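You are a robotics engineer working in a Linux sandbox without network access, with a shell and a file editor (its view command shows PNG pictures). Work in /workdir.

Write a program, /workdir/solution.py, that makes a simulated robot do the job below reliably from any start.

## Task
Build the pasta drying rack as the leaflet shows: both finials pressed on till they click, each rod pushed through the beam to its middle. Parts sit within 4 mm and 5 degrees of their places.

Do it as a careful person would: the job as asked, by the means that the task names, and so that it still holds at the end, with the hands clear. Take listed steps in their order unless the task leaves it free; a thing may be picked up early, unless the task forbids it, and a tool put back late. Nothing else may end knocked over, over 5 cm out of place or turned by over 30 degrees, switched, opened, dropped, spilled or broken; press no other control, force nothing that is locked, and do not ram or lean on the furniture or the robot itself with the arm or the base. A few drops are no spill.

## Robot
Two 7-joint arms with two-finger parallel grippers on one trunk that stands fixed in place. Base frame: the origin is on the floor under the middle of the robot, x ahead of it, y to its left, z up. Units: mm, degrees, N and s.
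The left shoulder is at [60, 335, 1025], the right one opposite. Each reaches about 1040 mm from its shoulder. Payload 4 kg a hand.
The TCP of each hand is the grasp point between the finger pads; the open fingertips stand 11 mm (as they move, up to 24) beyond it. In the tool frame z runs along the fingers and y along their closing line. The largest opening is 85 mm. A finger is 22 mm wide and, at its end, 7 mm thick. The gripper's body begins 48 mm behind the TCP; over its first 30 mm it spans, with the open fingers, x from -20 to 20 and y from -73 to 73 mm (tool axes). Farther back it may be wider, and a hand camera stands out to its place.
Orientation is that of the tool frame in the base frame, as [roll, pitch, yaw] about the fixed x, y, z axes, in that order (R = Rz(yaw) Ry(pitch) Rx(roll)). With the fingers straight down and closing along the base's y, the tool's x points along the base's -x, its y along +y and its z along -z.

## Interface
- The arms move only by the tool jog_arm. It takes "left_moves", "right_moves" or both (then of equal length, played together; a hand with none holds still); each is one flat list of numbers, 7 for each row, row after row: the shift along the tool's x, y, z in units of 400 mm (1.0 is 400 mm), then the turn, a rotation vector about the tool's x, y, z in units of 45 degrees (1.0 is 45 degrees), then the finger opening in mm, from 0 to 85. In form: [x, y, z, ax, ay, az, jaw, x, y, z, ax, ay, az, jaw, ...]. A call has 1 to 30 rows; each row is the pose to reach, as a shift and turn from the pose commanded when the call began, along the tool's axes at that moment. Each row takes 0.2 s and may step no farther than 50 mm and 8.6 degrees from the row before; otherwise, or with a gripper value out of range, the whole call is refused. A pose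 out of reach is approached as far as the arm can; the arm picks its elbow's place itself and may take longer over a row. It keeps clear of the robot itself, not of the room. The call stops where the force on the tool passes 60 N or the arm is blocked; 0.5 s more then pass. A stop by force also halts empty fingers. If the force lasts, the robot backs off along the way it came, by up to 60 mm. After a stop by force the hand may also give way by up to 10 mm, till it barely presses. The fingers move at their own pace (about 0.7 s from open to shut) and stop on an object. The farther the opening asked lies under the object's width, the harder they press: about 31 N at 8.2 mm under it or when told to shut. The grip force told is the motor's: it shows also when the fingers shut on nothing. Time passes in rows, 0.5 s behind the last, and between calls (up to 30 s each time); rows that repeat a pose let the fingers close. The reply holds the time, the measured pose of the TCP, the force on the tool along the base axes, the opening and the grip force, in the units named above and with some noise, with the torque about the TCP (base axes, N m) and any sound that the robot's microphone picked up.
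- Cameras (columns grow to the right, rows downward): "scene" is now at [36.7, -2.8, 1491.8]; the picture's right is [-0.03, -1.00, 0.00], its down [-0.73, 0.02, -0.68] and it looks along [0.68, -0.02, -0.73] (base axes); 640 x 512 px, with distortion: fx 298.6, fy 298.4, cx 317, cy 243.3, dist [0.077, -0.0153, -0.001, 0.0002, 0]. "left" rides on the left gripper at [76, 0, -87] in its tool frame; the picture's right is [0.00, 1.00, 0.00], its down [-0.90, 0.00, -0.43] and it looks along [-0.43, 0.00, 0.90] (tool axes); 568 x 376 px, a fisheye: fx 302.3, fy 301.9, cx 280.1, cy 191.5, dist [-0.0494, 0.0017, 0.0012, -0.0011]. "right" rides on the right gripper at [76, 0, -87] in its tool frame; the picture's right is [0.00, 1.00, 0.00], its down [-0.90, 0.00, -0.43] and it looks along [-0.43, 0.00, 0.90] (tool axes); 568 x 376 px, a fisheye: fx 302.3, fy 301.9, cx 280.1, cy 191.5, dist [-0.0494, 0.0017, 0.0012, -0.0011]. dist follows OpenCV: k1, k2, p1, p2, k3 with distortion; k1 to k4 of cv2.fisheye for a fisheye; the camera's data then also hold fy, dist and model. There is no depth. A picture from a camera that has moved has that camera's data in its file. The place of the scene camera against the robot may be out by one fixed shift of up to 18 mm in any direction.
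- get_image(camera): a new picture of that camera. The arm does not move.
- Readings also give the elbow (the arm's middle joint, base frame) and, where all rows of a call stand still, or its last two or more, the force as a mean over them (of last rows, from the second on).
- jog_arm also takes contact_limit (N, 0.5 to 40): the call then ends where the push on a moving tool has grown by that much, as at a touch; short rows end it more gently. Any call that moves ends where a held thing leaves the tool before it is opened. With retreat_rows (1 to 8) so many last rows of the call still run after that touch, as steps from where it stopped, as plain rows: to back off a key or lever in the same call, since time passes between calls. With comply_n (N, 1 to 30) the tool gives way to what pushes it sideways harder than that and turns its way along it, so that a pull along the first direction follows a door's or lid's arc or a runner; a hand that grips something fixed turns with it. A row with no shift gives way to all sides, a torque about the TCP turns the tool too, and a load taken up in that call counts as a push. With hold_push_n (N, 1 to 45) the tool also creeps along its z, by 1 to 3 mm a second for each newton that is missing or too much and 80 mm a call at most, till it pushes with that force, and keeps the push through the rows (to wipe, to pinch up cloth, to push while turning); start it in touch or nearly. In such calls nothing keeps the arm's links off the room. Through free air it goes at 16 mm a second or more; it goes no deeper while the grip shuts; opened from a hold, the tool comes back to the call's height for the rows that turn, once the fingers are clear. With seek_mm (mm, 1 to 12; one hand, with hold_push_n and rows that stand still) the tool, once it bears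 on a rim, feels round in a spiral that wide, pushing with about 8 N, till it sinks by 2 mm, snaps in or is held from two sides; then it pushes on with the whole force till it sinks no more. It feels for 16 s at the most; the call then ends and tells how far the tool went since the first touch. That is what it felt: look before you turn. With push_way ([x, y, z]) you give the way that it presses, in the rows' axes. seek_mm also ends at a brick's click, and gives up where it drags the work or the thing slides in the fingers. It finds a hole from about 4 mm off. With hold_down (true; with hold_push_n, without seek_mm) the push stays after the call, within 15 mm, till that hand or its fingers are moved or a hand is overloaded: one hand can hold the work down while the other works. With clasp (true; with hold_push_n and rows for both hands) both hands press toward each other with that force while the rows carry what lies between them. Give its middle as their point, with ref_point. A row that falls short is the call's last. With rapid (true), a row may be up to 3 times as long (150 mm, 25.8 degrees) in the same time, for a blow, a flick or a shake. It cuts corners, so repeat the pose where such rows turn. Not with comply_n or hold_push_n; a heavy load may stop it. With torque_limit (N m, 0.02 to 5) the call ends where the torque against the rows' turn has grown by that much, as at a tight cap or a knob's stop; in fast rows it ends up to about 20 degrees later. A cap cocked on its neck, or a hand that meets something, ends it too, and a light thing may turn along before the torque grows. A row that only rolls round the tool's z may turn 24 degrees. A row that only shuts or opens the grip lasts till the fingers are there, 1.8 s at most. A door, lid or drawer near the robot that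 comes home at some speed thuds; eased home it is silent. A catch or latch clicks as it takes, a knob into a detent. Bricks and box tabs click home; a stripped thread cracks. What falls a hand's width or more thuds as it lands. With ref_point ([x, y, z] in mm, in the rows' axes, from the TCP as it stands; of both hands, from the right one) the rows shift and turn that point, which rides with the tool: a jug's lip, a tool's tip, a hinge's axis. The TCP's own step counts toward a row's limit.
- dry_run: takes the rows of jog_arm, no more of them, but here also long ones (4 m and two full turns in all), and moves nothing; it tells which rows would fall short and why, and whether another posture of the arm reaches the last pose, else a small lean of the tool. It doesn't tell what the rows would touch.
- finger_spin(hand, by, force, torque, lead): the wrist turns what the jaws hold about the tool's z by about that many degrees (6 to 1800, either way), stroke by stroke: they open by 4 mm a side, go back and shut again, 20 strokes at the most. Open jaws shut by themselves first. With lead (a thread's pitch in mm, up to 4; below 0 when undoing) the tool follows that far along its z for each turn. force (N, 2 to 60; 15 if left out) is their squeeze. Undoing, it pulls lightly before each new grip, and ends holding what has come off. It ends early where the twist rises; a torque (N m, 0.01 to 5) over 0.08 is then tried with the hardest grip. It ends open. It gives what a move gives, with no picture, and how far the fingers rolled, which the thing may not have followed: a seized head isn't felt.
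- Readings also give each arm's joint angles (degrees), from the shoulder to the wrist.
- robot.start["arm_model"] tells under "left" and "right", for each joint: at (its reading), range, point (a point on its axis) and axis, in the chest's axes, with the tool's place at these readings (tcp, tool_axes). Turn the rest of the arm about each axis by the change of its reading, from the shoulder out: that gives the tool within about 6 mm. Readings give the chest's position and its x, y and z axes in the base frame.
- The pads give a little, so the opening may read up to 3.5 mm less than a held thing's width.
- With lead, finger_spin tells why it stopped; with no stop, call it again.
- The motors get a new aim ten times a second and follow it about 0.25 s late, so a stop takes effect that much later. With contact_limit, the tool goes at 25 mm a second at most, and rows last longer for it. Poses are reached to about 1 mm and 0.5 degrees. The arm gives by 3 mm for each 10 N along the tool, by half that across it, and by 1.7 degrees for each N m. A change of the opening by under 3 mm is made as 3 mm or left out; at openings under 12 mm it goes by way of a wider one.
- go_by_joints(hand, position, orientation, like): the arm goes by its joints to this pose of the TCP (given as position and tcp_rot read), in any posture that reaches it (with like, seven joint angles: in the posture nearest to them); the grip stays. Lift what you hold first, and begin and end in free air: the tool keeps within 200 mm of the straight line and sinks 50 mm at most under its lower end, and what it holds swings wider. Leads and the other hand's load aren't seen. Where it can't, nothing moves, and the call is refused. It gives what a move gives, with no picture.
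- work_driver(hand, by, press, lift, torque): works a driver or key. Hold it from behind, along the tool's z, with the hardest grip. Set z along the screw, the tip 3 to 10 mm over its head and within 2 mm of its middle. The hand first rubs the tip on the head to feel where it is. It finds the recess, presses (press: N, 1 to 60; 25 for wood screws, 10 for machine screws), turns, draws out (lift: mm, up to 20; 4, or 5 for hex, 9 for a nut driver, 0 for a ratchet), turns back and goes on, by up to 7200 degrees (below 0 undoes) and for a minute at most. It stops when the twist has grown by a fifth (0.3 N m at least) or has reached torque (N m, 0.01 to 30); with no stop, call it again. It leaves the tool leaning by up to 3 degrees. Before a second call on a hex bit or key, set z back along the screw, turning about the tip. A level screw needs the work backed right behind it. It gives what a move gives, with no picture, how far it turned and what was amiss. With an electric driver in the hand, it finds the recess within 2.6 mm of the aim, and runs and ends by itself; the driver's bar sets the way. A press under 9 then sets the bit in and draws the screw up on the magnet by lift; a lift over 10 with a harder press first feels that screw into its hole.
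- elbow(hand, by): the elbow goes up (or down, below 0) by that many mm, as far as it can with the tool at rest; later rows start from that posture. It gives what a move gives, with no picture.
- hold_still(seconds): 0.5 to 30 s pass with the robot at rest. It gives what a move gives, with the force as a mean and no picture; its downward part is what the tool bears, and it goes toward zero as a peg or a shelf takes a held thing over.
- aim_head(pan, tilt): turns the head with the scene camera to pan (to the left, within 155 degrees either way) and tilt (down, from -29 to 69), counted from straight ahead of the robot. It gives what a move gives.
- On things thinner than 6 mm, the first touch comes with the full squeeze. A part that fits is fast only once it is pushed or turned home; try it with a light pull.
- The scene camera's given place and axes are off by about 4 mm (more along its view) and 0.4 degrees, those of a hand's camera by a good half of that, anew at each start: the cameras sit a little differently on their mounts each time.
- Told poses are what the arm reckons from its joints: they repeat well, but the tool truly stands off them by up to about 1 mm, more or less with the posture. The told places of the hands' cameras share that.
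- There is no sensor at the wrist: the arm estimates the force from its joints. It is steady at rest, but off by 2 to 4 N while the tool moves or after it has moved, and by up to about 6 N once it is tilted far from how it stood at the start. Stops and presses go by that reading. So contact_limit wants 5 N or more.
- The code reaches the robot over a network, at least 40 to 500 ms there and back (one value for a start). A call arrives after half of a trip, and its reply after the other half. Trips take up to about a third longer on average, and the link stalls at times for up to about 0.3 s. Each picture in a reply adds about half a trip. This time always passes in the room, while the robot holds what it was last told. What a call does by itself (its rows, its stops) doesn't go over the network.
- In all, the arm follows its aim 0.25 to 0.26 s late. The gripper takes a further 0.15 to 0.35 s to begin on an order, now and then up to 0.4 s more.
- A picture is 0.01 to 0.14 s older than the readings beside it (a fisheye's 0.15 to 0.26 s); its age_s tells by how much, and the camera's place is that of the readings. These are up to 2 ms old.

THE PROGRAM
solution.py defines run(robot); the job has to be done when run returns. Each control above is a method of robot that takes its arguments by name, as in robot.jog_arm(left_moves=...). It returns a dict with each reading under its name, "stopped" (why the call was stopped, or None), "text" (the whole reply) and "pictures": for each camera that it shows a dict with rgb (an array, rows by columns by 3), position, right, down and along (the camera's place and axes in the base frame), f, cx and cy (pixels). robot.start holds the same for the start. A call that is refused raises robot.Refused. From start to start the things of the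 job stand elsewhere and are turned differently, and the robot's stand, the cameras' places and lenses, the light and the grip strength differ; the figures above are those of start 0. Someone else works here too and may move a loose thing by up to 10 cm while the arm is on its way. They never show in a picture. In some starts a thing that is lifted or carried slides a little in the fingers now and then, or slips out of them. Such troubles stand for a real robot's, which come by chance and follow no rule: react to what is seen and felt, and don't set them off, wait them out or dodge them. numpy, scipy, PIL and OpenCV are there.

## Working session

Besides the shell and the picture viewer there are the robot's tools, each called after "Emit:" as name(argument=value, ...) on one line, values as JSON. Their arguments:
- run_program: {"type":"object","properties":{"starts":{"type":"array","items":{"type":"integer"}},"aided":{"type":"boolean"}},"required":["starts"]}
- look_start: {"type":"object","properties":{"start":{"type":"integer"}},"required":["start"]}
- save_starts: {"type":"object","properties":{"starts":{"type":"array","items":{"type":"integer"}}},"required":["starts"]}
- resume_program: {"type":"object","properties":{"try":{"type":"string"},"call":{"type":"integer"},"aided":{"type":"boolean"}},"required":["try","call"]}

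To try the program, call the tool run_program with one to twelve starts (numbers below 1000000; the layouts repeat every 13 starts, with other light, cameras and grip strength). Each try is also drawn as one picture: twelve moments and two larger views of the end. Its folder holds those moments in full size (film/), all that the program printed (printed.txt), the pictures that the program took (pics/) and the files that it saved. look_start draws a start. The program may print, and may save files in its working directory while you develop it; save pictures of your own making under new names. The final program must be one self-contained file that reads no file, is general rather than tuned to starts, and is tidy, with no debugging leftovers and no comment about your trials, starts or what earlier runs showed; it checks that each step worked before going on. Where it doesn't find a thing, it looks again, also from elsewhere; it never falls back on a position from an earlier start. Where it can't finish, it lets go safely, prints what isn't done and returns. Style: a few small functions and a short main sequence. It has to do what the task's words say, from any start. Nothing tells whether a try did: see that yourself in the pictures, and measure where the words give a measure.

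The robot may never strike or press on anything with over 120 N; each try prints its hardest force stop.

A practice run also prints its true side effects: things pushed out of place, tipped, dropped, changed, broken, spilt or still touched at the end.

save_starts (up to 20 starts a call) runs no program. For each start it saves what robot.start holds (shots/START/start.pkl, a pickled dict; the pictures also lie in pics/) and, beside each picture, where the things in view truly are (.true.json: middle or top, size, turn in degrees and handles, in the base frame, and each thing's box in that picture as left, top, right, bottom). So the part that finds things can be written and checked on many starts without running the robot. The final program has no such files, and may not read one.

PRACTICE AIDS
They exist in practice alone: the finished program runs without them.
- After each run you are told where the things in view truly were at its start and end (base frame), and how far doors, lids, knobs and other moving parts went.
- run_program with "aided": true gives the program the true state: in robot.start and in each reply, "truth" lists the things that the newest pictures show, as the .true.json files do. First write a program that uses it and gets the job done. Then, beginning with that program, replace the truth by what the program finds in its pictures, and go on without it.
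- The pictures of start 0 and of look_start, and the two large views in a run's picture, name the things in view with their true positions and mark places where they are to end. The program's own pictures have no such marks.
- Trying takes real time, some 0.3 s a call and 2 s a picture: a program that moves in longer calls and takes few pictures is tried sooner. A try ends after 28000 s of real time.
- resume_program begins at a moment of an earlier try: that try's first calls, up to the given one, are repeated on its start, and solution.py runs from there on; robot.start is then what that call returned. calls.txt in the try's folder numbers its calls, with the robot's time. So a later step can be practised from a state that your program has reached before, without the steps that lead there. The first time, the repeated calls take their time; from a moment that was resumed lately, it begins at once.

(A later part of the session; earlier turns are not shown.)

```bash
cd /workdir; ls; ls dev; wc -l dev/core.py dev/parts.py dev/vision.py dev/job.py dev/act.py dev/dbg.py; cat dev/mk.sh; cat dev/core.py
```

```text
dev
pics
runs
shots
solution.py
start0
act.py
ba.pkl
cam.py
core.py
dbg.py
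e1.py
e10.py
e11.py
e12.py
e2.py
e3.py
e4.py
e5.py
e6.py
e7.py
e8.py
e9.py
exp.py
h.py
job.py
kin.py
lay.py
lg.sh
lib0.py
mk.sh
mont.py
mount0.pkl
o1.txt
o2.txt
old
parts.py
pk.py
sv.py
t1.py
t10.py
t11.py
t12.py
t13.py
t14.py
t15.py
t16.py
t17.py
t18.py
t19.py
t2.py
t20.py
t21.py
t22.py
t23.py
t24.py
t3.py
t4.py
t5.py
t6.py
t7.py
t8.py
t9.py
vision.py
  263 dev/core.py
   89 dev/parts.py
  180 dev/vision.py
  217 dev/job.py
  348 dev/act.py
   62 dev/dbg.py
 1159 total
#!/bin/sh
cd /workdir/dev && cat core.py parts.py vision.py job.py act.py dbg.py ${1:+$1.py} > ../solution.py
from functools import lru_cache, partial
from types import SimpleNamespace

import cv2
import numpy as np
from scipy import ndimage
from scipy.spatial import ConvexHull
from scipy.spatial.transform import Rotation

X, Y, Z = np.eye(3)
RNG = np.random.default_rng(0)
TABLE_Z = 740.0


class Trouble(Exception):
    """A step did not come off."""


# ---------------------------------------------------------------- poses (4 x 4 matrices, mm and degrees)

def unit(v):
    return np.asarray(v, float) / np.linalg.norm(v, axis=-1, keepdims=True)


def heading(angle):
    return np.array([np.cos(np.radians(angle)), np.sin(np.radians(angle)), 0])


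def pose(at=(0, 0, 0), turn=(0, 0, 0)):
    T = np.eye(4)
    T[:3, :3], T[:3, 3] = Rotation.from_rotvec(turn, degrees=True).as_matrix(), at
    return T


def frame(at, z, x):
    T, y = pose(at), unit(np.cross(z, x))
    T[:3, :3] = np.column_stack([np.cross(y, unit(z)), y, unit(z)])
    return T


def inv(T):
    return np.linalg.inv(T)


def apply(T, points):
    return np.asarray(points, float) @ T[:3, :3].T + T[:3, 3]


def turn_of(T):
    return Rotation.from_matrix(T[:3, :3]).as_rotvec(degrees=True)


def apart(A, B):
    """The distance and the angle between two poses."""
    return np.linalg.norm(A[:3, 3] - B[:3, 3]), np.linalg.norm(turn_of(inv(A) @ B))


def box(T, size):
    return inv(T), np.asarray(size, float) / 2


def stick(a, b, width):
    return box(frame((a + b) / 2, b - a, (1, 2, 3)), (width, width, np.linalg.norm(b - a)))


def distance(points, boxes):
    """Distance of each point from each box."""
    T, half = map(np.array, zip(*boxes))
    local = (points @ T[:, :3, :3].reshape(-1, 3).T).reshape(*points.shape[:-1], -1, 3) + T[:, :3, 3]
    out = np.abs(local) - half
    return np.linalg.norm(np.maximum(out, 0), axis=-1) + np.minimum(out.max(-1), 0)


# ---------------------------------------------------------------- an arm: its model, planning and moves

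LINK_STEPS = np.linspace(0, 1, 7)[1:]
WRIST_BALLS = np.array([(0, 0, -255, 52), (0, 0, -205, 48), (0, 0, -160, 46), (0, 0, -118, 46), (70, 24, -152, 28),
                        (70, -24, -152, 28), (-45, 0, -100, 24), (81, 0, -98, 23)], float)
FINGER_BALLS = np.array([(0, s * y, z, r) for s in (1, -1) for y, z, r in ((42, -65, 36), (48, -28, 30), (25, 5, 30))])
USUAL_ANGLES = np.transpose([(-90, 90), (0, 80), (-110, 110), (30, 130), (-170, 170), (-100, 100), (-170, 170)])


def effort(a, b):
    """How far apart postures are, the joints near the shoulder counting most."""
    return np.linalg.norm(np.subtract(a, b) * (3, 3, 2, 2, 1, 1, 0.5), axis=-1)


class Arm:
    """One arm.  part: what it holds, at the pose `held` in the tool frame.  stand: its posture while the other works.
    exits: the poses by which it can back out of where it is, last first."""

    def __init__(self, robot, side):
        self.robot, self.side, self.part, self.jaw, self.exits, self.heard = robot, side, None, 85.0, [], ""
        model, chest = robot.start["arm_model"][side], np.array(robot.start["chest position"])
        self.zero, self.range = np.array(model["at"]), np.array(model["range"])
        self.points, self.axes = chest + model["point"], unit(model["axis"])
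        self.tool = frame(chest + model["tcp"], model["tool_axes"][2], model["tool_axes"][0])
        self.read(robot.start)

    def read(self, reply):
        at, rot, self.force, self.width, self.q = (
            np.array(reply[f"{self.side}_{key}"], float) for key in ("position", "tcp_rot", "force", "width", "joint angles"))
        self.pose, self.reply = pose(at, Rotation.from_euler("xyz", rot, degrees=True).as_rotvec(degrees=True)), reply
        self.heard += str(reply.get("heard", ""))
        if self.part:
            self.part.pose = self.pose @ self.held
            if self.width < min(self.part.kind.size) - 6:
                self.part = None
                raise Trouble(f"the {self.side} hand has lost its part")

    def forward(self, q):
        """Tool place and axes, and the joints' places and axes, for rows of joint angles."""
        R, shift, points, axes = np.tile(np.eye(3), (len(q), 1, 1)), np.zeros((len(q), 3)), [], []
        for point, axis, angle in zip(self.points, self.axes, np.radians(q - self.zero).T):
            points.append(R @ point + shift)
            axes.append(R @ axis)
            R = R @ Rotation.from_rotvec(np.outer(angle, axis)).as_matrix()
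            shift = points[-1] - R @ point
        return R @ self.tool[:3, 3] + shift, R @ self.tool[:3, :3], np.stack(points, 1), np.stack(axes, 1)

    def solve(self, T, q, steps):
        """Damped least squares from each row of q toward the tool pose T; gives the angles and what is left."""
        for _ in range(steps):
            at, R, points, axes = self.forward(q)
            miss = np.hstack([T[:3, 3] - at, 300 * Rotation.from_matrix(T[:3, :3] @ R.transpose(0, 2, 1)).as_rotvec()])
            J = np.concatenate([np.cross(axes, at[:, None] - points), 300 * axes], 2)
            step = np.degrees(J @ np.linalg.solve(J.transpose(0, 2, 1) @ J + 300 * np.eye(6), miss[..., None]))[..., 0]
            q = np.clip(q + step / np.maximum(1, np.abs(step).max(1, keepdims=True) / 30), *self.range.T)
        return q, np.linalg.norm(miss, axis=1)

    def balls(self, q, hand=True):
        """Balls that hold the arm, with or without its fingers and load, for rows of joint angles."""
        at, R, points, _ = self.forward(q)
        local = np.vstack([WRIST_BALLS, FINGER_BALLS]) if hand else WRIST_BALLS
        if hand and self.part:
            size = np.array(self.part.kind.size)
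            line = np.outer(np.linspace(-0.5, 0.5, 12), size - size.min())
            local = np.vstack([local, np.column_stack([apply(self.held, line), np.full(12, 0.7 * size.min())])])
        links = [points[:, a, None] + LINK_STEPS[:, None] * (points[:, b] - points[:, a])[:, None] for a, b in ((1, 3), (3, 5))]
        centres = np.concatenate(links + [at[:, None] + local[:, :3] @ R.transpose(0, 2, 1)], 1)
        return centres, np.concatenate([np.full(6, 65), np.full(6, 58), local[:, 3]])

    def room(self, q, boxes, other, hand=True):
        """Free room in mm from the arm to each box and to the other arm in a posture, for rows of joint angles."""
        centres, radii = self.balls(q, hand)
        (others,), other_radii = self.other.balls(other[None], hand)
        between = (np.linalg.norm(centres[:, :, None] - others, axis=-1) - other_radii).min(-1) - 10
        return (np.dstack([distance(centres, boxes), between]) - radii[:, None]).min(1)

    def posture(self, poses, boxes):
        """Cost and joint angles of the best posture at poses[0] from which straight moves reach the other poses."""
        if not all(250 < np.linalg.norm(apply(T, -310 * Z) - self.points[1]) < 735 for T in poses):
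            return np.inf, None
        first, miss = self.solve(poses[0], np.vstack([self.q, RNG.uniform(*USUAL_ANGLES, (70, 7))]), 22)
        first = q = first[miss < 1]
        if not len(q):
            return np.inf, None
        room, slack = self.room(q, boxes, self.other.stand).min(1), np.full(len(q), 30.0)
        for T in poses:
            q, miss = self.solve(T, q, 6)
            room = np.minimum(room, self.room(q, boxes, self.other.stand, hand=False).min(1) + 5)
            slack = np.minimum(slack, np.minimum(q - self.range[:, 0], self.range[:, 1] - q).min(1) - 99 * (miss > 1))
        cost = 0.06 * np.abs(first - self.q).sum(1) + 0.1 * (30 - slack) ** 2 + 0.02 * np.maximum(45 - room, 0) ** 2
        cost += 0.03 * np.maximum(1250 - self.forward(q)[2][:, 3, 2], 0)
        between = self.room(np.linspace(self.q, first, 6).reshape(-1, 7), boxes, self.other.stand).min(1).reshape(6, -1)
        cost += (between[0].clip(max=10) - between.min(0)).clip(0, 60)
        cost[(slack < 10) | (room < 12)] = np.inf
        return cost.min(), first[cost.argmin()]

    def route(self, goal, boxes):
        """Postures from here to goal, joined by free straight ways in joint space (two random trees, then short cuts)."""
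        ends = np.array([self.q, goal])
        tight = self.room(ends, boxes, self.other.q).clip(max=10) - 4

        def advance(a, b):
            q = np.linspace(a, b, int(effort(a, b) / 5) + 2)
            need = (tight + 0.3 * np.linalg.norm(q[:, None] - ends, axis=-1, keepdims=True)).min(1).clip(max=30)
            free = (self.room(q, boxes, self.other.q) >= need).all(1)
            return b if free.all() else q[int(0.8 * free.argmin())]

        trees, target = ([[ends[0]]], [[ends[1]]]), ends[1]
        for attempt in range(1500):
            for tree in trees[::(-1) ** attempt]:
                way = tree[effort(np.array([way[-1] for way in tree]), target).argmin()]
                aim, target = target, advance(way[-1], target)
                tree.append(way + [target])
            if target is aim:
                break
            target = ends[0] + RNG.uniform() * (ends[1] - ends[0]) + RNG.normal(0, min(12 + attempt / 10, 45), 7)
            target = target.clip(self.range[:, 0] + 10, self.range[:, 1] - 10)
            target[3] = max(target[3], 30)
        else:
            raise Trouble(f"the {self.side} arm finds no free way")
        way = trees[0][-1] + trees[1][-1][-2::-1]
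        for attempt in range(120):
            i, k = np.sort(RNG.choice(len(way) - 1, 2))
            a, b = (way[n] + share * (way[n + 1] - way[n]) for n, share in zip((i, k), RNG.uniform(-0.5, 1.5, 2).clip(0, 1)))
            short = way[:i + 1] + [a, b] + way[k + 1:]
            short = np.array([way[0]] + [q for before, q in zip(short, short[1:]) if effort(before, q) > 0.01])
            if i < k and (effort(short[1:], short[:-1]) + 15).sum() < (effort(way[1:], way[:-1]) + 15).sum() and advance(a, b) is b:
                way = list(short)
        return way

    def travel(self, goal, boxes):
        """Go through free air to these joint angles."""
        for attempt in range(6):
            way = self.route(goal, boxes)
            try:
                for a, b in zip(way, way[1:]):
                    pieces = int(np.abs((b - a) / (50, 50, 60, 60, 90, 70, 180)).max()) + 1 + attempt
                    for q in np.linspace(a, b, pieces + 1)[1:]:
                        self.swing(q)
                return
            except self.robot.Refused:
                continue
        raise Trouble(f"the {self.side} arm finds no way")

    def swing(self, q):
        (at,), (R,), _, _ = self.forward(q[None])
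        rot = Rotation.from_matrix(R).as_euler("xyz", degrees=True)
        self.read(self.robot.go_by_joints(hand=self.side, position=at.tolist(), orientation=rot.tolist(), like=q.tolist()))
        if self.reply["stopped"]:
            raise Trouble(self.reply["stopped"])

    def move(self, T=None, jaw=None, step=30.0, rest=0, **options):
        """Straight move to T; true if it was not stopped."""
        way = np.eye(4) if T is None else inv(self.pose) @ T
        row = np.concatenate([way[:3, 3] / 400, turn_of(way) / 45])
        count = int(max(np.linalg.norm(row[:3]) * 400 / step, np.linalg.norm(row[3:]) * 45 / 7)) + 1
        self.jaw = self.jaw if jaw is None else float(jaw)
        shares = np.concatenate([np.linspace(0, 1, min(count, 30 - rest) + 1)[1:], np.ones(rest)])
        rows = [float(v) for share in shares for v in (*row * share, self.jaw)]
        self.read(self.robot.jog_arm(**{self.side + "_moves": rows}, **options))
        return not self.reply["stopped"]

    def go(self, T, **options):
        """A straight move that has to arrive."""
        if not self.move(T, **options) or apart(T, self.pose)[0] > 4:
            raise Trouble(f"the {self.side} hand was held up: {self.reply['stopped']}")

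    def settle(self, T, point):
        """Go to T and correct till a point of the tool frame is where it should be."""
        for _ in range(6):
            self.go(T, step=10)
            if np.linalg.norm(apply(T, point) - apply(self.pose, point)) < 0.6:
                break

    def grasp(self, part, T):
        """Shut the fingers on a part for which T is the tool's pose."""
        opening = self.jaw
        self.move(jaw=0)
        if abs(self.width - min(part.kind.size)) > 4.5:
            self.release(opening)
            raise Trouble(f"the fingers missed the {part.kind.name}")
        self.part, self.held = part, inv(T) @ part.pose

    def release(self, opening):
        self.part = None
        self.move(jaw=opening)

    def back_out(self):
        while self.exits:
            self.move(self.exits.pop(), step=15)
```

```bash
cd /workdir; cat dev/parts.py; cat dev/vision.py
```

```text
# ---------------------------------------------------------------- shapes: convex solids, in each part's own frame

class Solid:
    """A convex body: its faces, and marks along its edges with the two faces that meet there."""

    def __init__(self, corners, hides=True):
        hull, marks = ConvexHull(corners), []
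        self.corners, self.hides, self.faces = hull.points, hides, np.unique(hull.equations.round(5), axis=0)
        for i, k in np.ndindex(hull.neighbors.shape):
            one, two = hull.equations[[i, hull.neighbors[i, k]], :3]
            if i < hull.neighbors[i, k] and one @ two < 0.9999:
                a, b = hull.points[np.delete(hull.simplices[i], k)]
                count = int(np.linalg.norm(b - a) / 4) + 1
                marks += [(a + (b - a) * (n + 0.5) / count, (b - a) / count, one, two) for n in range(count)]
        self.marks = np.array(marks)

    def covers(self, eye, points):
        """Which of the points this body hides from the eye."""
        start = self.faces[:, :3] @ eye + self.faces[:, 3] + 0.3
        change = (points - eye) @ self.faces[:, :3].T
        share = -start / np.where(change == 0, 1e-9, change)
        return np.where(change < 0, share, 0).max(1) < np.where(change >= 0, share, 1).min(1).clip(max=1)


def block(at, size, hides=True):
    return Solid(np.add(at, (np.array(list(np.ndindex(2, 2, 2))) - 0.5) * size), hides)


def lathe(at, axis, profile, hides=True):
    """A turned body from pairs of (place along the axis, diameter)."""
    rings = [d / 2 * heading(angle) + h * Z for h, d in profile for angle in range(0, 360, 15)]
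    return Solid(apply(frame(at, axis, Y), rings), hides)


@lru_cache
def fingers(opening):
    tip = 11 + 13 * np.sqrt(1 - min(opening / 86, 1) ** 2)
    return [block((0, side * (opening / 2 + np.mean(y)), tip + np.mean(z)), (2 * x, np.ptp(y), np.ptp(z))) for side in (1, -1)
            for x, y, z in ((11, (0, 7), (-40, 0)), (9, (7, 13), (-40, -6)), (16, (3, 24), (-62, -40)), (19, (14, 48), (-70, -44)))]


PAD = ((11.9, 43.65, -25), (11.9, 43.65, 6.5), (7.4, 43.45, 12.8), (-7.6, 42.75, 11.2), (-10.6, 42.65, 8.2), (-10.6, 42.65, -26.5))
FINGERTIP = np.array([(11.3, 18.5), (7.4, 24), (-7.4, 24), (-11.3, 18.5)])
OPEN_PADS = SimpleNamespace(solids=[Solid([(x, side * (y + t), z) for x, y, z in PAD for t in (0, 0.02)]) for side in (1, -1)])


# ---------------------------------------------------------------- the parts of the rack
#
# lying: the pose in which it lies on the table, its length along x.  lead: the axis along which the hand leans.
# flips, turns: the turns that leave it the same, for taking it up and for seating it.
# grips: (place along lead, lean of the hand, cost).  way, gap: how and from how far it goes into its seat.

SPAN, HOLES = 150.0, 33.0 * np.arange(3.5, -4, -1)
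BASE = SimpleNamespace(
    name="base", size=(110, 350, 27), lying=pose((0, 0, 13.5), -90 * Z),
    solids=[block((0, 0, 1.2), (109.6, 350, 24.6))] + [block((0, y, 13.5), (19, 19, 0.02), False) for y in (SPAN, -SPAN)])
UPRIGHT = SimpleNamespace(
    name="upright", size=(28, 28, 215), lying=frame((0, 0, 14), -X, -Z), lead=-Z, way=-Z, gap=29, off=60,
    solids=[block((0, 0, -11.5), (27.9, 27.9, 150)), block((0, 0, -97), (18, 18, 21)),
            lathe((0, 0, 63.5), Z, ((0, 12), (41.5, 12), (44, 8)))],
    flips=[0 * Z], turns=[angle * Z for angle in (0, 90, -90)], grips=[(-15, 45, 0), (-15, 32, 15), (-20, 55, 15), (-35, 15, 50)])
BEAM = SimpleNamespace(
    name="beam", size=(28, 350, 30), lying=pose((0, 0, 15), 90 * Z), lead=-Y, way=-Z, gap=54, off=110,
    solids=[block((0, 0, 0), (28, 350, 30))] + [lathe((0, y, 0), X, ((-14, 12.6), (14, 12.6)), False) for y in HOLES]
    + [lathe((0, y, 0), Z, ((-15, 13), (15, 13)), False) for y in (SPAN, -SPAN)],
    flips=[0 * Z, 180 * Z], turns=[0 * Z, 180 * Z], grips=[(-10, 45, 0), (-10, 30, 15), (-10, 10, 30)])
FINIAL = SimpleNamespace(
    name="finial", size=(28, 28, 28), lying=pose((0, 0, 14)), lead=X, way=-Z, gap=22, off=60,
    solids=[lathe((0, 0, 0), Z, ((-14, 23), (-7, 27.4), (0, 28.3), (6, 26.8), (12.6, 21)))],
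    flips=[angle * Z for angle in range(0, 360, 20)], turns=[angle * Z for angle in range(-80, 81, 20)],
    grips=[(0, 35, 0), (0, 48, 15), (0, 20, 20)])
ROD = SimpleNamespace(
    name="rod", size=(200, 12, 12), lying=pose((0, 0, 16)), lead=X, way=X, gap=124, off=60,
    solids=[lathe((0, 0, 0), X, ((-99.6, 9.5), (-98.1, 12), (98.1, 12), (99.6, 9.5)))],
    flips=[0 * Z, 180 * Z], turns=[angle * X for angle in (0, 15, -15, 30, -30)],
    grips=[(-72, 54, 0), (-72, 47, 15), (54, 45, 60), (55, 25, 60), (57, 8, 70)])

# The leaflet's steps in order, each with its seat in the base's frame (x away from the robot, y along the base).
STEPS = ([(UPRIGHT, pose((0, y, 100))) for y in (SPAN, -SPAN)] + [(BEAM, pose((0, 0, 178.5)))]
         + [(FINIAL, pose((0, y, 207.5))) for y in (SPAN, -SPAN)] + [(ROD, pose((0, y, 178.5))) for y in HOLES])


class Part:
    """A part, its pose, and its seat once it is built in."""

    def __init__(self, kind, at, seat=None):
        self.kind, self.pose, self.seat = kind, at, seat


# ---------------------------------------------------------------- pictures

CELL = 2.5
LYING = (4, 4, 1, 0.2, 0.2, 2)


class View:
    """A picture with its camera, at a pose known better than told; `parts` lists what may hide things in it."""

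    def __init__(self, picture, at=None, parts=()):
        self.rgb = cv2.GaussianBlur(picture["rgb"].astype(np.float32), (0, 0), 0.6)
        self.pose = frame(picture["position"], picture["along"], picture["right"]) if at is None else at
        self.focal, self.middle = np.array([picture["f"], picture["fy"]]), np.array([picture["cx"], picture["cy"]])
        self.dist, self.fisheye, self.parts = picture["dist"], picture["model"] == "fisheye", parts

    def pixels(self, points):
        p, k = apply(inv(self.pose), points), self.dist
        radius = np.hypot(p[..., :1], p[..., 1:2]) + 1e-9
        angle, way = np.arctan2(radius, p[..., 2:]), p[..., :2] / radius
        if self.fisheye:
            flat = way * angle * np.polyval([*k[::-1], 1], angle ** 2)
        else:
            r, slant = np.tan(np.minimum(angle, 1.1)), np.array([k[3], k[2]])
            flat = way * r * np.polyval([k[4], k[1], k[0], 1], r * r) + r * r * (slant + 2 * way * (way @ slant)[..., None])
        return np.where(angle < 0.98, flat * self.focal + self.middle, -999)

    def colours(self, pixels):
        """Colours at these pixels; not a number outside the picture."""
        return cv2.remap(self.rgb, pixels.astype(np.float32), None, cv2.INTER_LINEAR, borderValue=(np.nan,) * 3)

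    def tints(self, grid):
        """Redness, yellowness and brightness (as logarithms) at a grid of points."""
        red, green, blue = np.log(self.colours(self.pixels(grid)) + 8).transpose(2, 0, 1)
        return np.array([red - green, green - blue, red])

    def outline(self, parts, move=np.eye(4)):
        """The visible edge marks of parts that are moved together: their places and their steps along the edge."""
        poses, points, steps = {part: part.pose for part in self.parts} | {part: move @ part.pose for part in parts}, [], []
        for part in parts:
            marks = np.concatenate([solid.marks for solid in part.kind.solids])
            facing = np.einsum("nij,nj->ni", marks[:, 2:], unit(apply(inv(poses[part]), self.pose[:3, 3]) - marks[:, 0]))
            sharp = np.einsum("ni,ni->n", marks[:, 2], marks[:, 3]) < 0.3
            marks = marks[(facing.prod(1) < 0) | (sharp & (facing.min(1) > 0.15))]
            points.append(apply(poses[part], marks[:, 0]))
            steps.append(marks[:, 1] @ poses[part][:3, :3].T)
        points, steps = np.vstack(points), np.vstack(steps)
        seen = np.isfinite(self.colours(self.pixels(points)[None])[0, :, 0])
        for part, T in poses.items():
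            eye, local = apply(inv(T), self.pose[:3, 3]), apply(inv(T), points)
            for solid in part.kind.solids:
                if solid.hides:
                    seen &= ~solid.covers(eye, local)
        return points[seen], steps[seen]

    def edges(self, points, steps, reach):
        """Edge strength along each mark's normal, in half pixels from -reach to reach; and the normals."""
        at = self.pixels(points)
        along = unit(self.pixels(points + 0.01 * steps) - at + 1e-9)
        normal = along[:, ::-1] * (1, -1)
        line = at[:, None] + np.arange(-reach - 0.5, reach + 1, 0.5)[:, None] * normal[:, None]
        colour = np.mean([self.colours(line + side * along[:, None]) for side in (-1.5, 0, 1.5)], 0)
        change = (colour[:, 2:] - colour[:, :-2]) @ np.array([(0.33, 3, 0), (0.33, -3, 1.5), (0.33, 0, -1.5)])
        return np.nan_to_num(np.linalg.norm(change, axis=-1)), normal

    def fit(self, parts, slack, pivot=None):
        """The small move of some parts by which their edges come to match the picture, and the share of them that do.

        slack: how far they may be off (mm and degrees) along and about the axes of pivot."""
        pivot = pose(parts[0].pose[:3, 3]) if pivot is None else pivot
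        slack, change = np.array(slack, float), np.zeros(6)
        nudges = [pivot @ pose(*nudge.reshape(2, 3)) @ inv(pivot) for nudge in 0.01 * np.eye(6)]
        for turn, reach in enumerate((40, 12, 3, 3, 3, 3, 3, 3)):
            points, steps = self.outline(parts, pivot @ pose(*change.reshape(2, 3)) @ inv(pivot))
            if len(points) < 12:
                return np.eye(4), 0.0
            at, (strength, normal) = self.pixels(points), self.edges(points, steps, reach)
            slope = np.array([((self.pixels(apply(M, points)) - at) * normal).sum(1) for M in nudges]).T
            slope, prior = np.where(np.abs(slope) < 1, 100 * slope, 0), np.diag(slack ** -2)
            length = np.linalg.norm(self.pixels(points + 0.01 * steps) - at, axis=1).clip(0, 0.05) / 0.05
            worth = length * (slope @ inv(slope.T * length @ slope + prior) * slope).sum(1)
            worth = worth / worth.sum() + length / length.sum()
            if turn < 2:
                change = best_vote(strength, slope, worth / 2, change, slack, slack / (1, 4)[turn])
                continue
            offset, height = nearest_peak(strength)
            weight = length * height / (height + 12) / (1 + (offset / max(3 / turn, 0.5)) ** 2) ** 2
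            change = change + np.linalg.solve(slope.T * weight @ slope + prior, slope.T * weight @ offset - prior @ change)
        return pivot @ pose(*change.reshape(2, 3)) @ inv(pivot), np.average((np.abs(offset) < 1.2) & (height > 6), weights=worth)


def best_vote(strength, slope, weight, change, slack, spread):
    """Search the changes of a pose, coarse to fine, for the one that puts most marks on an edge."""
    votes, middle = strength / (strength + 15), strength.shape[1] // 2
    trials = change + RNG.normal(0, spread, (2500, 6)) * (np.arange(2500) > 0)[:, None]
    for blur in (5, 3, 2, 1):
        soft = ndimage.gaussian_filter1d(ndimage.maximum_filter1d(votes, blur, axis=1), blur, axis=1)
        index = (middle + 0.5 + 2 * (trials - change) @ slope.T).clip(0, 2 * middle).astype(int)
        score = soft[np.arange(len(soft)), index] @ weight - 0.004 * ((trials / slack) ** 2).sum(1)
        best, spread = trials[np.argsort(-score)[:30]], spread / 2.5
        trials = np.vstack([best, np.repeat(best, 30, 0) + RNG.normal(0, spread / 2, (900, 6))])
    return best[0]


def nearest_peak(strength):
    """Offset in pixels and height of the edge that each mark most likely belongs to."""
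    before, here, after = strength[:, :-2], strength[:, 1:-1], strength[:, 2:]
    offset = (np.arange(here.shape[1]) - here.shape[1] // 2 + (after - before) / (2 * np.maximum(2 * here - before - after, 1e-6))) / 2
    height = here * (here > before) * (here >= after) * (before * after > 0)
    pick = np.arange(len(here)), (height / (1 + offset ** 2 / 2)).argmax(1)
    return np.where(height[pick] > 0, offset[pick], 9), height[pick]


def grid(xs, ys, z):
    return np.stack(np.meshgrid(xs, ys, [z], indexing="ij"), -1)[:, :, 0]


def find_table(views):
    """The frame of the green table: at its front right corner, x across it and y along it."""
    plane, points = grid(np.arange(-400, 1600, 5), np.arange(-1000, 1600, 5), TABLE_Z), []
    for view in views:
        red, yellow, _ = ndimage.gaussian_filter(view.tints(plane), (0, 1, 1))
        patches, _ = ndimage.label(ndimage.binary_opening((yellow - red > 0.24) & (red < 0), iterations=2))
        points += list(plane[(patches > 0) & (np.bincount(patches.ravel())[patches] > 300)])
    if len(points) < 8000:
        return None
    points = np.array(points)
    yaw = min(np.arange(-80, 80, 0.25), key=lambda angle: np.ptp(points @ heading(angle)))
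    local = apply(pose(turn=-yaw * Z), points)
    return pose(turn=yaw * Z) @ pose(local.min(0) * (1, 1, 0)) if abs(np.ptp(local[:, 0]) - 715) < 40 else None


def colour_map(views, plane, red):
    """How much like a red finial, or else like light wood, each point of a plane looks, over all the views."""
    total, weight = 0, 1e-6
    for view in views:
        tints = view.tints(plane)
        green = (tints[0] < np.nanpercentile(tints[0], 30)) & (tints[2] > np.nanpercentile(tints[2], 25))
        redness, yellow, bright = np.nan_to_num(tints - np.median(tints[:, green], 1)[:, None, None], nan=-1)
        likeness = ((redness - yellow - 0.35) / 0.25).clip(0, 1)
        if not red:
            likeness = np.minimum.reduce([(redness - 0.12) / 0.14, yellow / 0.1, (bright + 0.15) / 0.35, 1 - likeness]).clip(0, 1)
        seen = (bright > -0.8) * (400 / np.linalg.norm(plane - view.pose[:3, 3], axis=-1)) ** 4
        total, weight = total + seen * likeness, weight + seen
    return (total / weight).astype(np.float32)


def footprint(kind, T, shape):
    """A part at pose T as seen from above, on a map with cells of CELL mm."""
    image = np.zeros(shape, np.uint8)
    for solid in kind.solids:
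        cv2.fillConvexPoly(image, cv2.convexHull((apply(T, solid.corners)[:, 1::-1] * 16 / CELL).astype(np.int32)), 1, shift=4)
    return image > 0


def search(views, table, kind, count, known):
    """Up to count parts of a kind that lie on the table, apart from the known ones."""
    plane = apply(table, grid(np.arange(0, 600, CELL), np.arange(0, 1250, CELL), TABLE_Z + kind.lying[2, 3] + min(kind.size) / 4))
    image, found = colour_map(views, plane, kind is FINIAL), []
    for part in known:
        if part.pose[2, 3] < TABLE_Z + 40:
            image[ndimage.binary_dilation(footprint(part.kind, inv(table) @ part.pose, image.shape), iterations=2)] = 0
    half, yaws, scores = int(max(kind.size) / 2 / CELL) + 10, range(0, 360 if kind is UPRIGHT else 180, 3), []
    for yaw in yaws:
        inside = footprint(kind, pose((half * CELL, half * CELL, 0), yaw * Z) @ kind.lying, (2 * half + 1,) * 2)
        ring = np.abs(ndimage.distance_transform_edt(~inside) - 4) < 2.1
        scores.append(cv2.filter2D(image, -1, inside / inside.sum() - ring / ring.sum(), borderType=cv2.BORDER_CONSTANT))
    score, best = np.max(scores, 0), np.argmax(scores, 0)
    for _ in range(count + 5):
        cell = np.unravel_index(score.argmax(), score.shape)
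        if len(found) == count or score[cell] < 0.35:
            break
        part = Part(kind, table @ pose((cell[0] * CELL, cell[1] * CELL, TABLE_Z), yaws[best[cell]] * Z) @ kind.lying)
        score[ndimage.binary_dilation(footprint(kind, inv(table) @ part.pose, image.shape), iterations=5)] = 0
        view = max(views, key=lambda view: len(view.outline([part])[0]) / np.linalg.norm((view.pose - part.pose)[:3, 3]))
        move, share = view.fit([part], LYING)
        if share > 0.7:
            found.append(Part(kind, move @ part.pose))
    return found
```

```bash
cd /workdir; cat dev/job.py
```

```text
# ---------------------------------------------------------------- the workplace

BRANCHES = (((-399, 52, 1355), (-219, 199, 1267)), ((-345, 36, 1422), (-134, 152, 1455)), ((-345, 36, 1422), (-209, 103, 1626)),
            ((-304, 2, 968), (-132, 120, 935)), ((-304, 2, 968), (-82, 15, 1030)), ((-345, 36, 1422), (-519, -43, 1100)))
SURVEY = (((230, 910), (230, 590), (230, 270)), ((110, 750), (110, 430), (380, 430), (380, 750)), ((230, 1100), (230, 100)))


def furniture(table):
    """Boxes to keep out of: the table, the wall, the leaflets, other people's things, the plant and the robot's head."""
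    zones = ((pose((357, 1300, 640)), (715, 2600, 200)), (pose((800, 1000, 1300)), (300, 3000, 1200)),
             (pose((405, 1450, 740), 20 * Y) @ pose((150, 0, 140)), (300, 2300, 300)), (pose((357, 1900, 800)), (715, 1400, 140)))
    return ([box(table @ T, size) for T, size in zones] + [stick(*apply(table, ends), 50) for ends in BRANCHES]
            + [box(pose((-30, 0, 1200)), (140, 140, 900)), box(pose((0, 0, 1530)), (260, 260, 200))])


def cheapest(options, price, usual=25):
    """Of (cost so far, ...) options, the one for which that cost and price(...) come to the least; with its plan."""
    best = np.inf, None
    for cost, *option in sorted(options, key=lambda option: option[0]):
        if cost + usual < best[0]:
            more, plan = price(*option)
            best = min(best, (cost + more, plan), key=lambda pair: pair[0])
    return best


class Cell:
    """The robot and what it knows of the table: the loose parts, and the built ones from the base on."""

    def __init__(self, robot):
        self.robot, self.loose, self.built = robot, [], []
        self.arms = left, right = Arm(robot, "left"), Arm(robot, "right")
        left.other, right.other, left.stand, right.stand = right, left, left.q, right.q
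        self.table = self.locate_table()
        self.fixed = furniture(self.table)
        for arm in self.arms:
            self.calibrate(arm, robot.start["pictures"][arm.side])
            arm.home = arm.stand = self.resting_posture(arm)

    def locate_table(self):
        views, (pan, tilt) = [View(self.robot.start["pictures"]["scene"])], self.robot.start["head pan, tilt"]
        for turn in (-25, 25, -50):
            self.robot.aim_head(pan=pan + turn, tilt=45)
            self.robot.hold_still(seconds=0.5)
            views.append(View(self.robot.get_image(camera="scene")["pictures"]["scene"]))
            table = find_table(views)
            if table is not None:
                return table
        raise Trouble("the table is not in sight")

    def calibrate(self, arm, picture):
        """Find the pose of the hand's camera in the tool frame, from the open finger pads in its picture."""
        view = View(picture)
        move, share = view.fit([Part(OPEN_PADS, arm.pose)], (3, 3, 3, 0.1, 0.1, 0.1), arm.pose)
        arm.camera = inv(move @ arm.pose if share > 0.6 else arm.pose) @ view.pose

    def boxes(self, *but):
        return self.fixed + [box(part.pose, part.kind.size) for part in self.loose + self.built if part not in but]

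    def opening(self, T, kind, *but):
        """The opening that leaves the fingers at T most room between a part and its neighbours; and a cost if that is little."""
        def room(play):
            marks = np.concatenate([solid.marks[::2, 0] for solid in fingers(min(kind.size) + 2 * play)])
            return min(play, distance(apply(T, marks), self.boxes(*but)[1:]).min()) + 0.1 * play

        most, play = max((room(play), play) for play in (3, 4, 6, 8))
        return min(kind.size) + 2 * play, np.inf if most < 1.8 else 8 * max(4.4 - most, 0)

    def reach(self, arm, poses):
        cost, q = arm.posture(poses, self.boxes())
        return cost, SimpleNamespace(arm=arm, q=q, poses=poses)

    def travel(self, arm, q):
        """Bring an arm to a posture, once the other one is out of its way."""
        boxes = self.boxes() + [box(self.table @ pose((357, 1300, 740)), (715, 2600, 70))]
        if np.abs(arm.other.q - arm.other.stand).max() > 15:
            arm.other.travel(arm.other.stand, boxes)
        arm.travel(q, boxes)

    def resting_posture(self, arm):
        """A posture near the arm's own, with the hand on its own side and away from the work."""
        work, options = apply(self.table, (300, 590, 1030)), []
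        for shift in grid(range(-300, 201, 100), range(-300, 301, 100), 0).reshape(-1, 3):
            at = arm.pose[:3, 3] * (1, 1, 0) + shift + 1030 * Z
            cost = 0.3 * max(540 - np.linalg.norm(at - work), 0) + 0.15 * max(380 - at[1] * np.sign(arm.points[1, 1]), 0)
            options.append((cost + 0.1 * np.linalg.norm(shift), arm, [frame(at, -Z, arm.pose[:3, 0])]))
        plan = cheapest(options, self.reach)[1]
        return plan.q if plan else arm.q

    def look(self, arm):
        arm.read(self.robot.hold_still(seconds=0.5))
        hands = [Part(SimpleNamespace(solids=fingers(round(float(a.width)))), a.pose) for a in self.arms]
        held = [a.part for a in self.arms if a.part]
        picture = self.robot.get_image(camera=arm.side)["pictures"][arm.side]
        return View(picture, arm.pose @ arm.camera, hands + held + self.loose + self.built)

    def face(self, spot, arms, yaw=0, lean=0):
        """Bring a hand's camera to bear on a spot, from about this way; gives the arm, if any gets there."""
        options = [(abs(turn) / 3 + abs(tilt - lean) + 0.05 * np.linalg.norm(spot[:3, 3] - arm.points[1]), arm,
                    [spot @ pose(turn=(yaw + turn) * Z) @ pose(turn=-tilt * Y) @ frame((-70, 0, 310), -Z, -X)])
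                   for arm in arms for turn in (0, 20, -20, 40, -40, 60, -60) for tilt in (0, 15, 30, 45)]
        plan = cheapest(options, self.reach)[1]
        if plan:
            self.travel(plan.arm, plan.q)
            if not plan.arm.part and plan.arm.jaw < 85:
                plan.arm.move(jaw=85)
            return plan.arm

    def place_rack(self, T):
        """Note that the base is at T; the built parts go with it."""
        self.rack = T
        for part in self.built:
            part.pose = T @ part.seat

    def survey(self):
        """Look over the table, from more places if need be, until the base and every loose part are found."""
        views, used = [], self.built + [arm.part for arm in self.arms if arm.part]
        for spots in SURVEY:
            for spot in spots:
                arm = self.face(self.table @ pose((*spot, TABLE_Z + 30)), self.arms)
                views += [self.look(arm)] if arm else []
            self.loose, missing = [], 0
            for base in search(views, self.table, BASE, 1, [])[:1]:
                self.built = self.built or [Part(BASE, base.pose, np.eye(4))]
                self.place_rack(base.pose @ pose(turn=180 * Z * (base.pose[:3, 0] @ self.table[:3, 0] < 0)))
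            for kind in (BEAM, UPRIGHT, FINIAL, ROD):
                count = sum(step[0] is kind for step in STEPS) - sum(part.kind is kind for part in used)
                found = search(views, self.table, kind, count, self.loose + self.built)
                self.loose, missing = self.loose + found, missing + count - len(found)
            if self.built and not missing:
                break
        if not self.built:
            raise Trouble("the base is not in sight")


# ---------------------------------------------------------------- choosing part, hand and grip

ROD_STARTED = 95.0
ROLLS = (0, 12, -12, 24, -24)


def taking(at, kind, grip):
    """Tool poses for a grip on a part that lies at this pose: arriving, hovering, gripping and lifted."""
    lead, up = at[:3, :3] @ kind.lead, at[:3, :3] @ kind.lying[2, :3]
    T = frame(at[:3, 3] + grip[0] * lead + 13.5 * up, -up, lead) @ pose(turn=grip[1] * Y)
    lowest = apply(T, [(x, side * (min(kind.size) / 2 + 11), z) for x, z in FINGERTIP for side in (1, -1)])[:, 2].min()
    T = pose(max(TABLE_Z + 2 - lowest, 0) * up) @ T
    return [pose(50 * up) @ T @ pose(-50 * Z), pose(38 * up) @ T, T, pose(90 * Z) @ T]


def short_of_home(kind, held):
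    """How far before its seat a grip has to leave a part: a rod held by its front can only be started."""
    return ROD_STARTED if kind is ROD and inv(held)[0, 3] > 0 else 0


def seating(kind, held, seat):
    """Tool poses for seating a held part: standing off, before the seat, home, and drawn back."""
    before, home = (seat @ pose(-short * kind.way) @ inv(held) for short in (kind.gap, short_of_home(kind, held)))
    return [before @ pose(-kind.off * Z), before, home, home @ pose(-110 * Z)]


def plan_seating(cell, arm, kind, held, seat):
    def price(turn):
        poses = seating(kind, held, cell.rack @ seat @ pose(turn=turn))
        cost, plan = cell.reach(arm, poses)
        plan.seat = seat @ pose(turn=turn)
        return cost + (cost < np.inf and cell.opening(poses[2], kind)[1]), plan

    return cheapest([(np.linalg.norm(turn) % 180 / 4, turn) for turn in kind.turns], price)


def plan_taking(cell, parts, onward):
    """The best way to take one of the parts, the leftmost for choice; onward(arm, held) tells the cost of what follows."""
    known = {}

    def price(arm, part, at, grip):
        poses = taking(at, part.kind, grip)
        held = inv(poses[2]) @ at
        key = arm, grip, held[:3, :3].round().tobytes()
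        cost, plan = (np.inf, None) if known.get(key) == np.inf else cell.reach(arm, poses)
        if cost == np.inf:
            return cost, None
        if key not in known:
            known[key] = onward(arm, held)
        plan.part, plan.at, plan.grip = part, at, grip
        return cost + known[key] + cell.opening(poses[2], part.kind, part)[1], plan

    return cheapest([(grip[2] + 2 * abs(roll) - 0.2 * part.pose[:3, 3] @ cell.table[:3, 1], arm, part,
                      part.pose @ pose(turn=flip) @ pose(turn=roll * X), grip) for part in parts for arm in cell.arms
                     for flip in part.kind.flips for roll in ROLLS[:5 if part.kind is ROD else 1] for grip in part.kind.grips], price, 55)[1]


def cross_grip(giver):
    """The pose, in the beam's frame, of the hand that takes it from the giver: across it, on its top and bottom."""
    side = np.sign(giver.points[1, 1])
    return frame((-4 * side, -45, 0), side * X, Y)


def plan_offer(cell, giver, held):
    """The best way to hold the beam out between the hands, rolled so that both come at it from above."""
    roll = pose(turn=45 * Y * np.sign(giver.points[1, 1]))

    def price(at):
        cost, plan = cell.reach(giver, [at @ inv(held), at @ inv(held) @ pose(-90 * Z)])
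        return cost + cell.reach(giver.other, [at @ cross_grip(giver) @ pose(-back * Z) for back in (120, 0)])[0], plan

    return cheapest([(abs(y) / 5 + abs(yaw - 90), pose((x, y, z), yaw * Z) @ roll)
                     for x in (500, 600) for y in (0, 80, -80) for z in (950, 1050) for yaw in (90, 110, 70)], price, 60)


def seating_cost(cell, kind, seat, arm, held):
    """What it costs to seat a part so held; the beam may change hands on the way."""
    cost = plan_seating(cell, arm, kind, held, seat)[0]
    if kind is BEAM and cost == np.inf:
        return 150 + plan_offer(cell, arm, held)[0] + plan_seating(cell, arm.other, kind, inv(cross_grip(arm)), seat)[0]
    return cost
```

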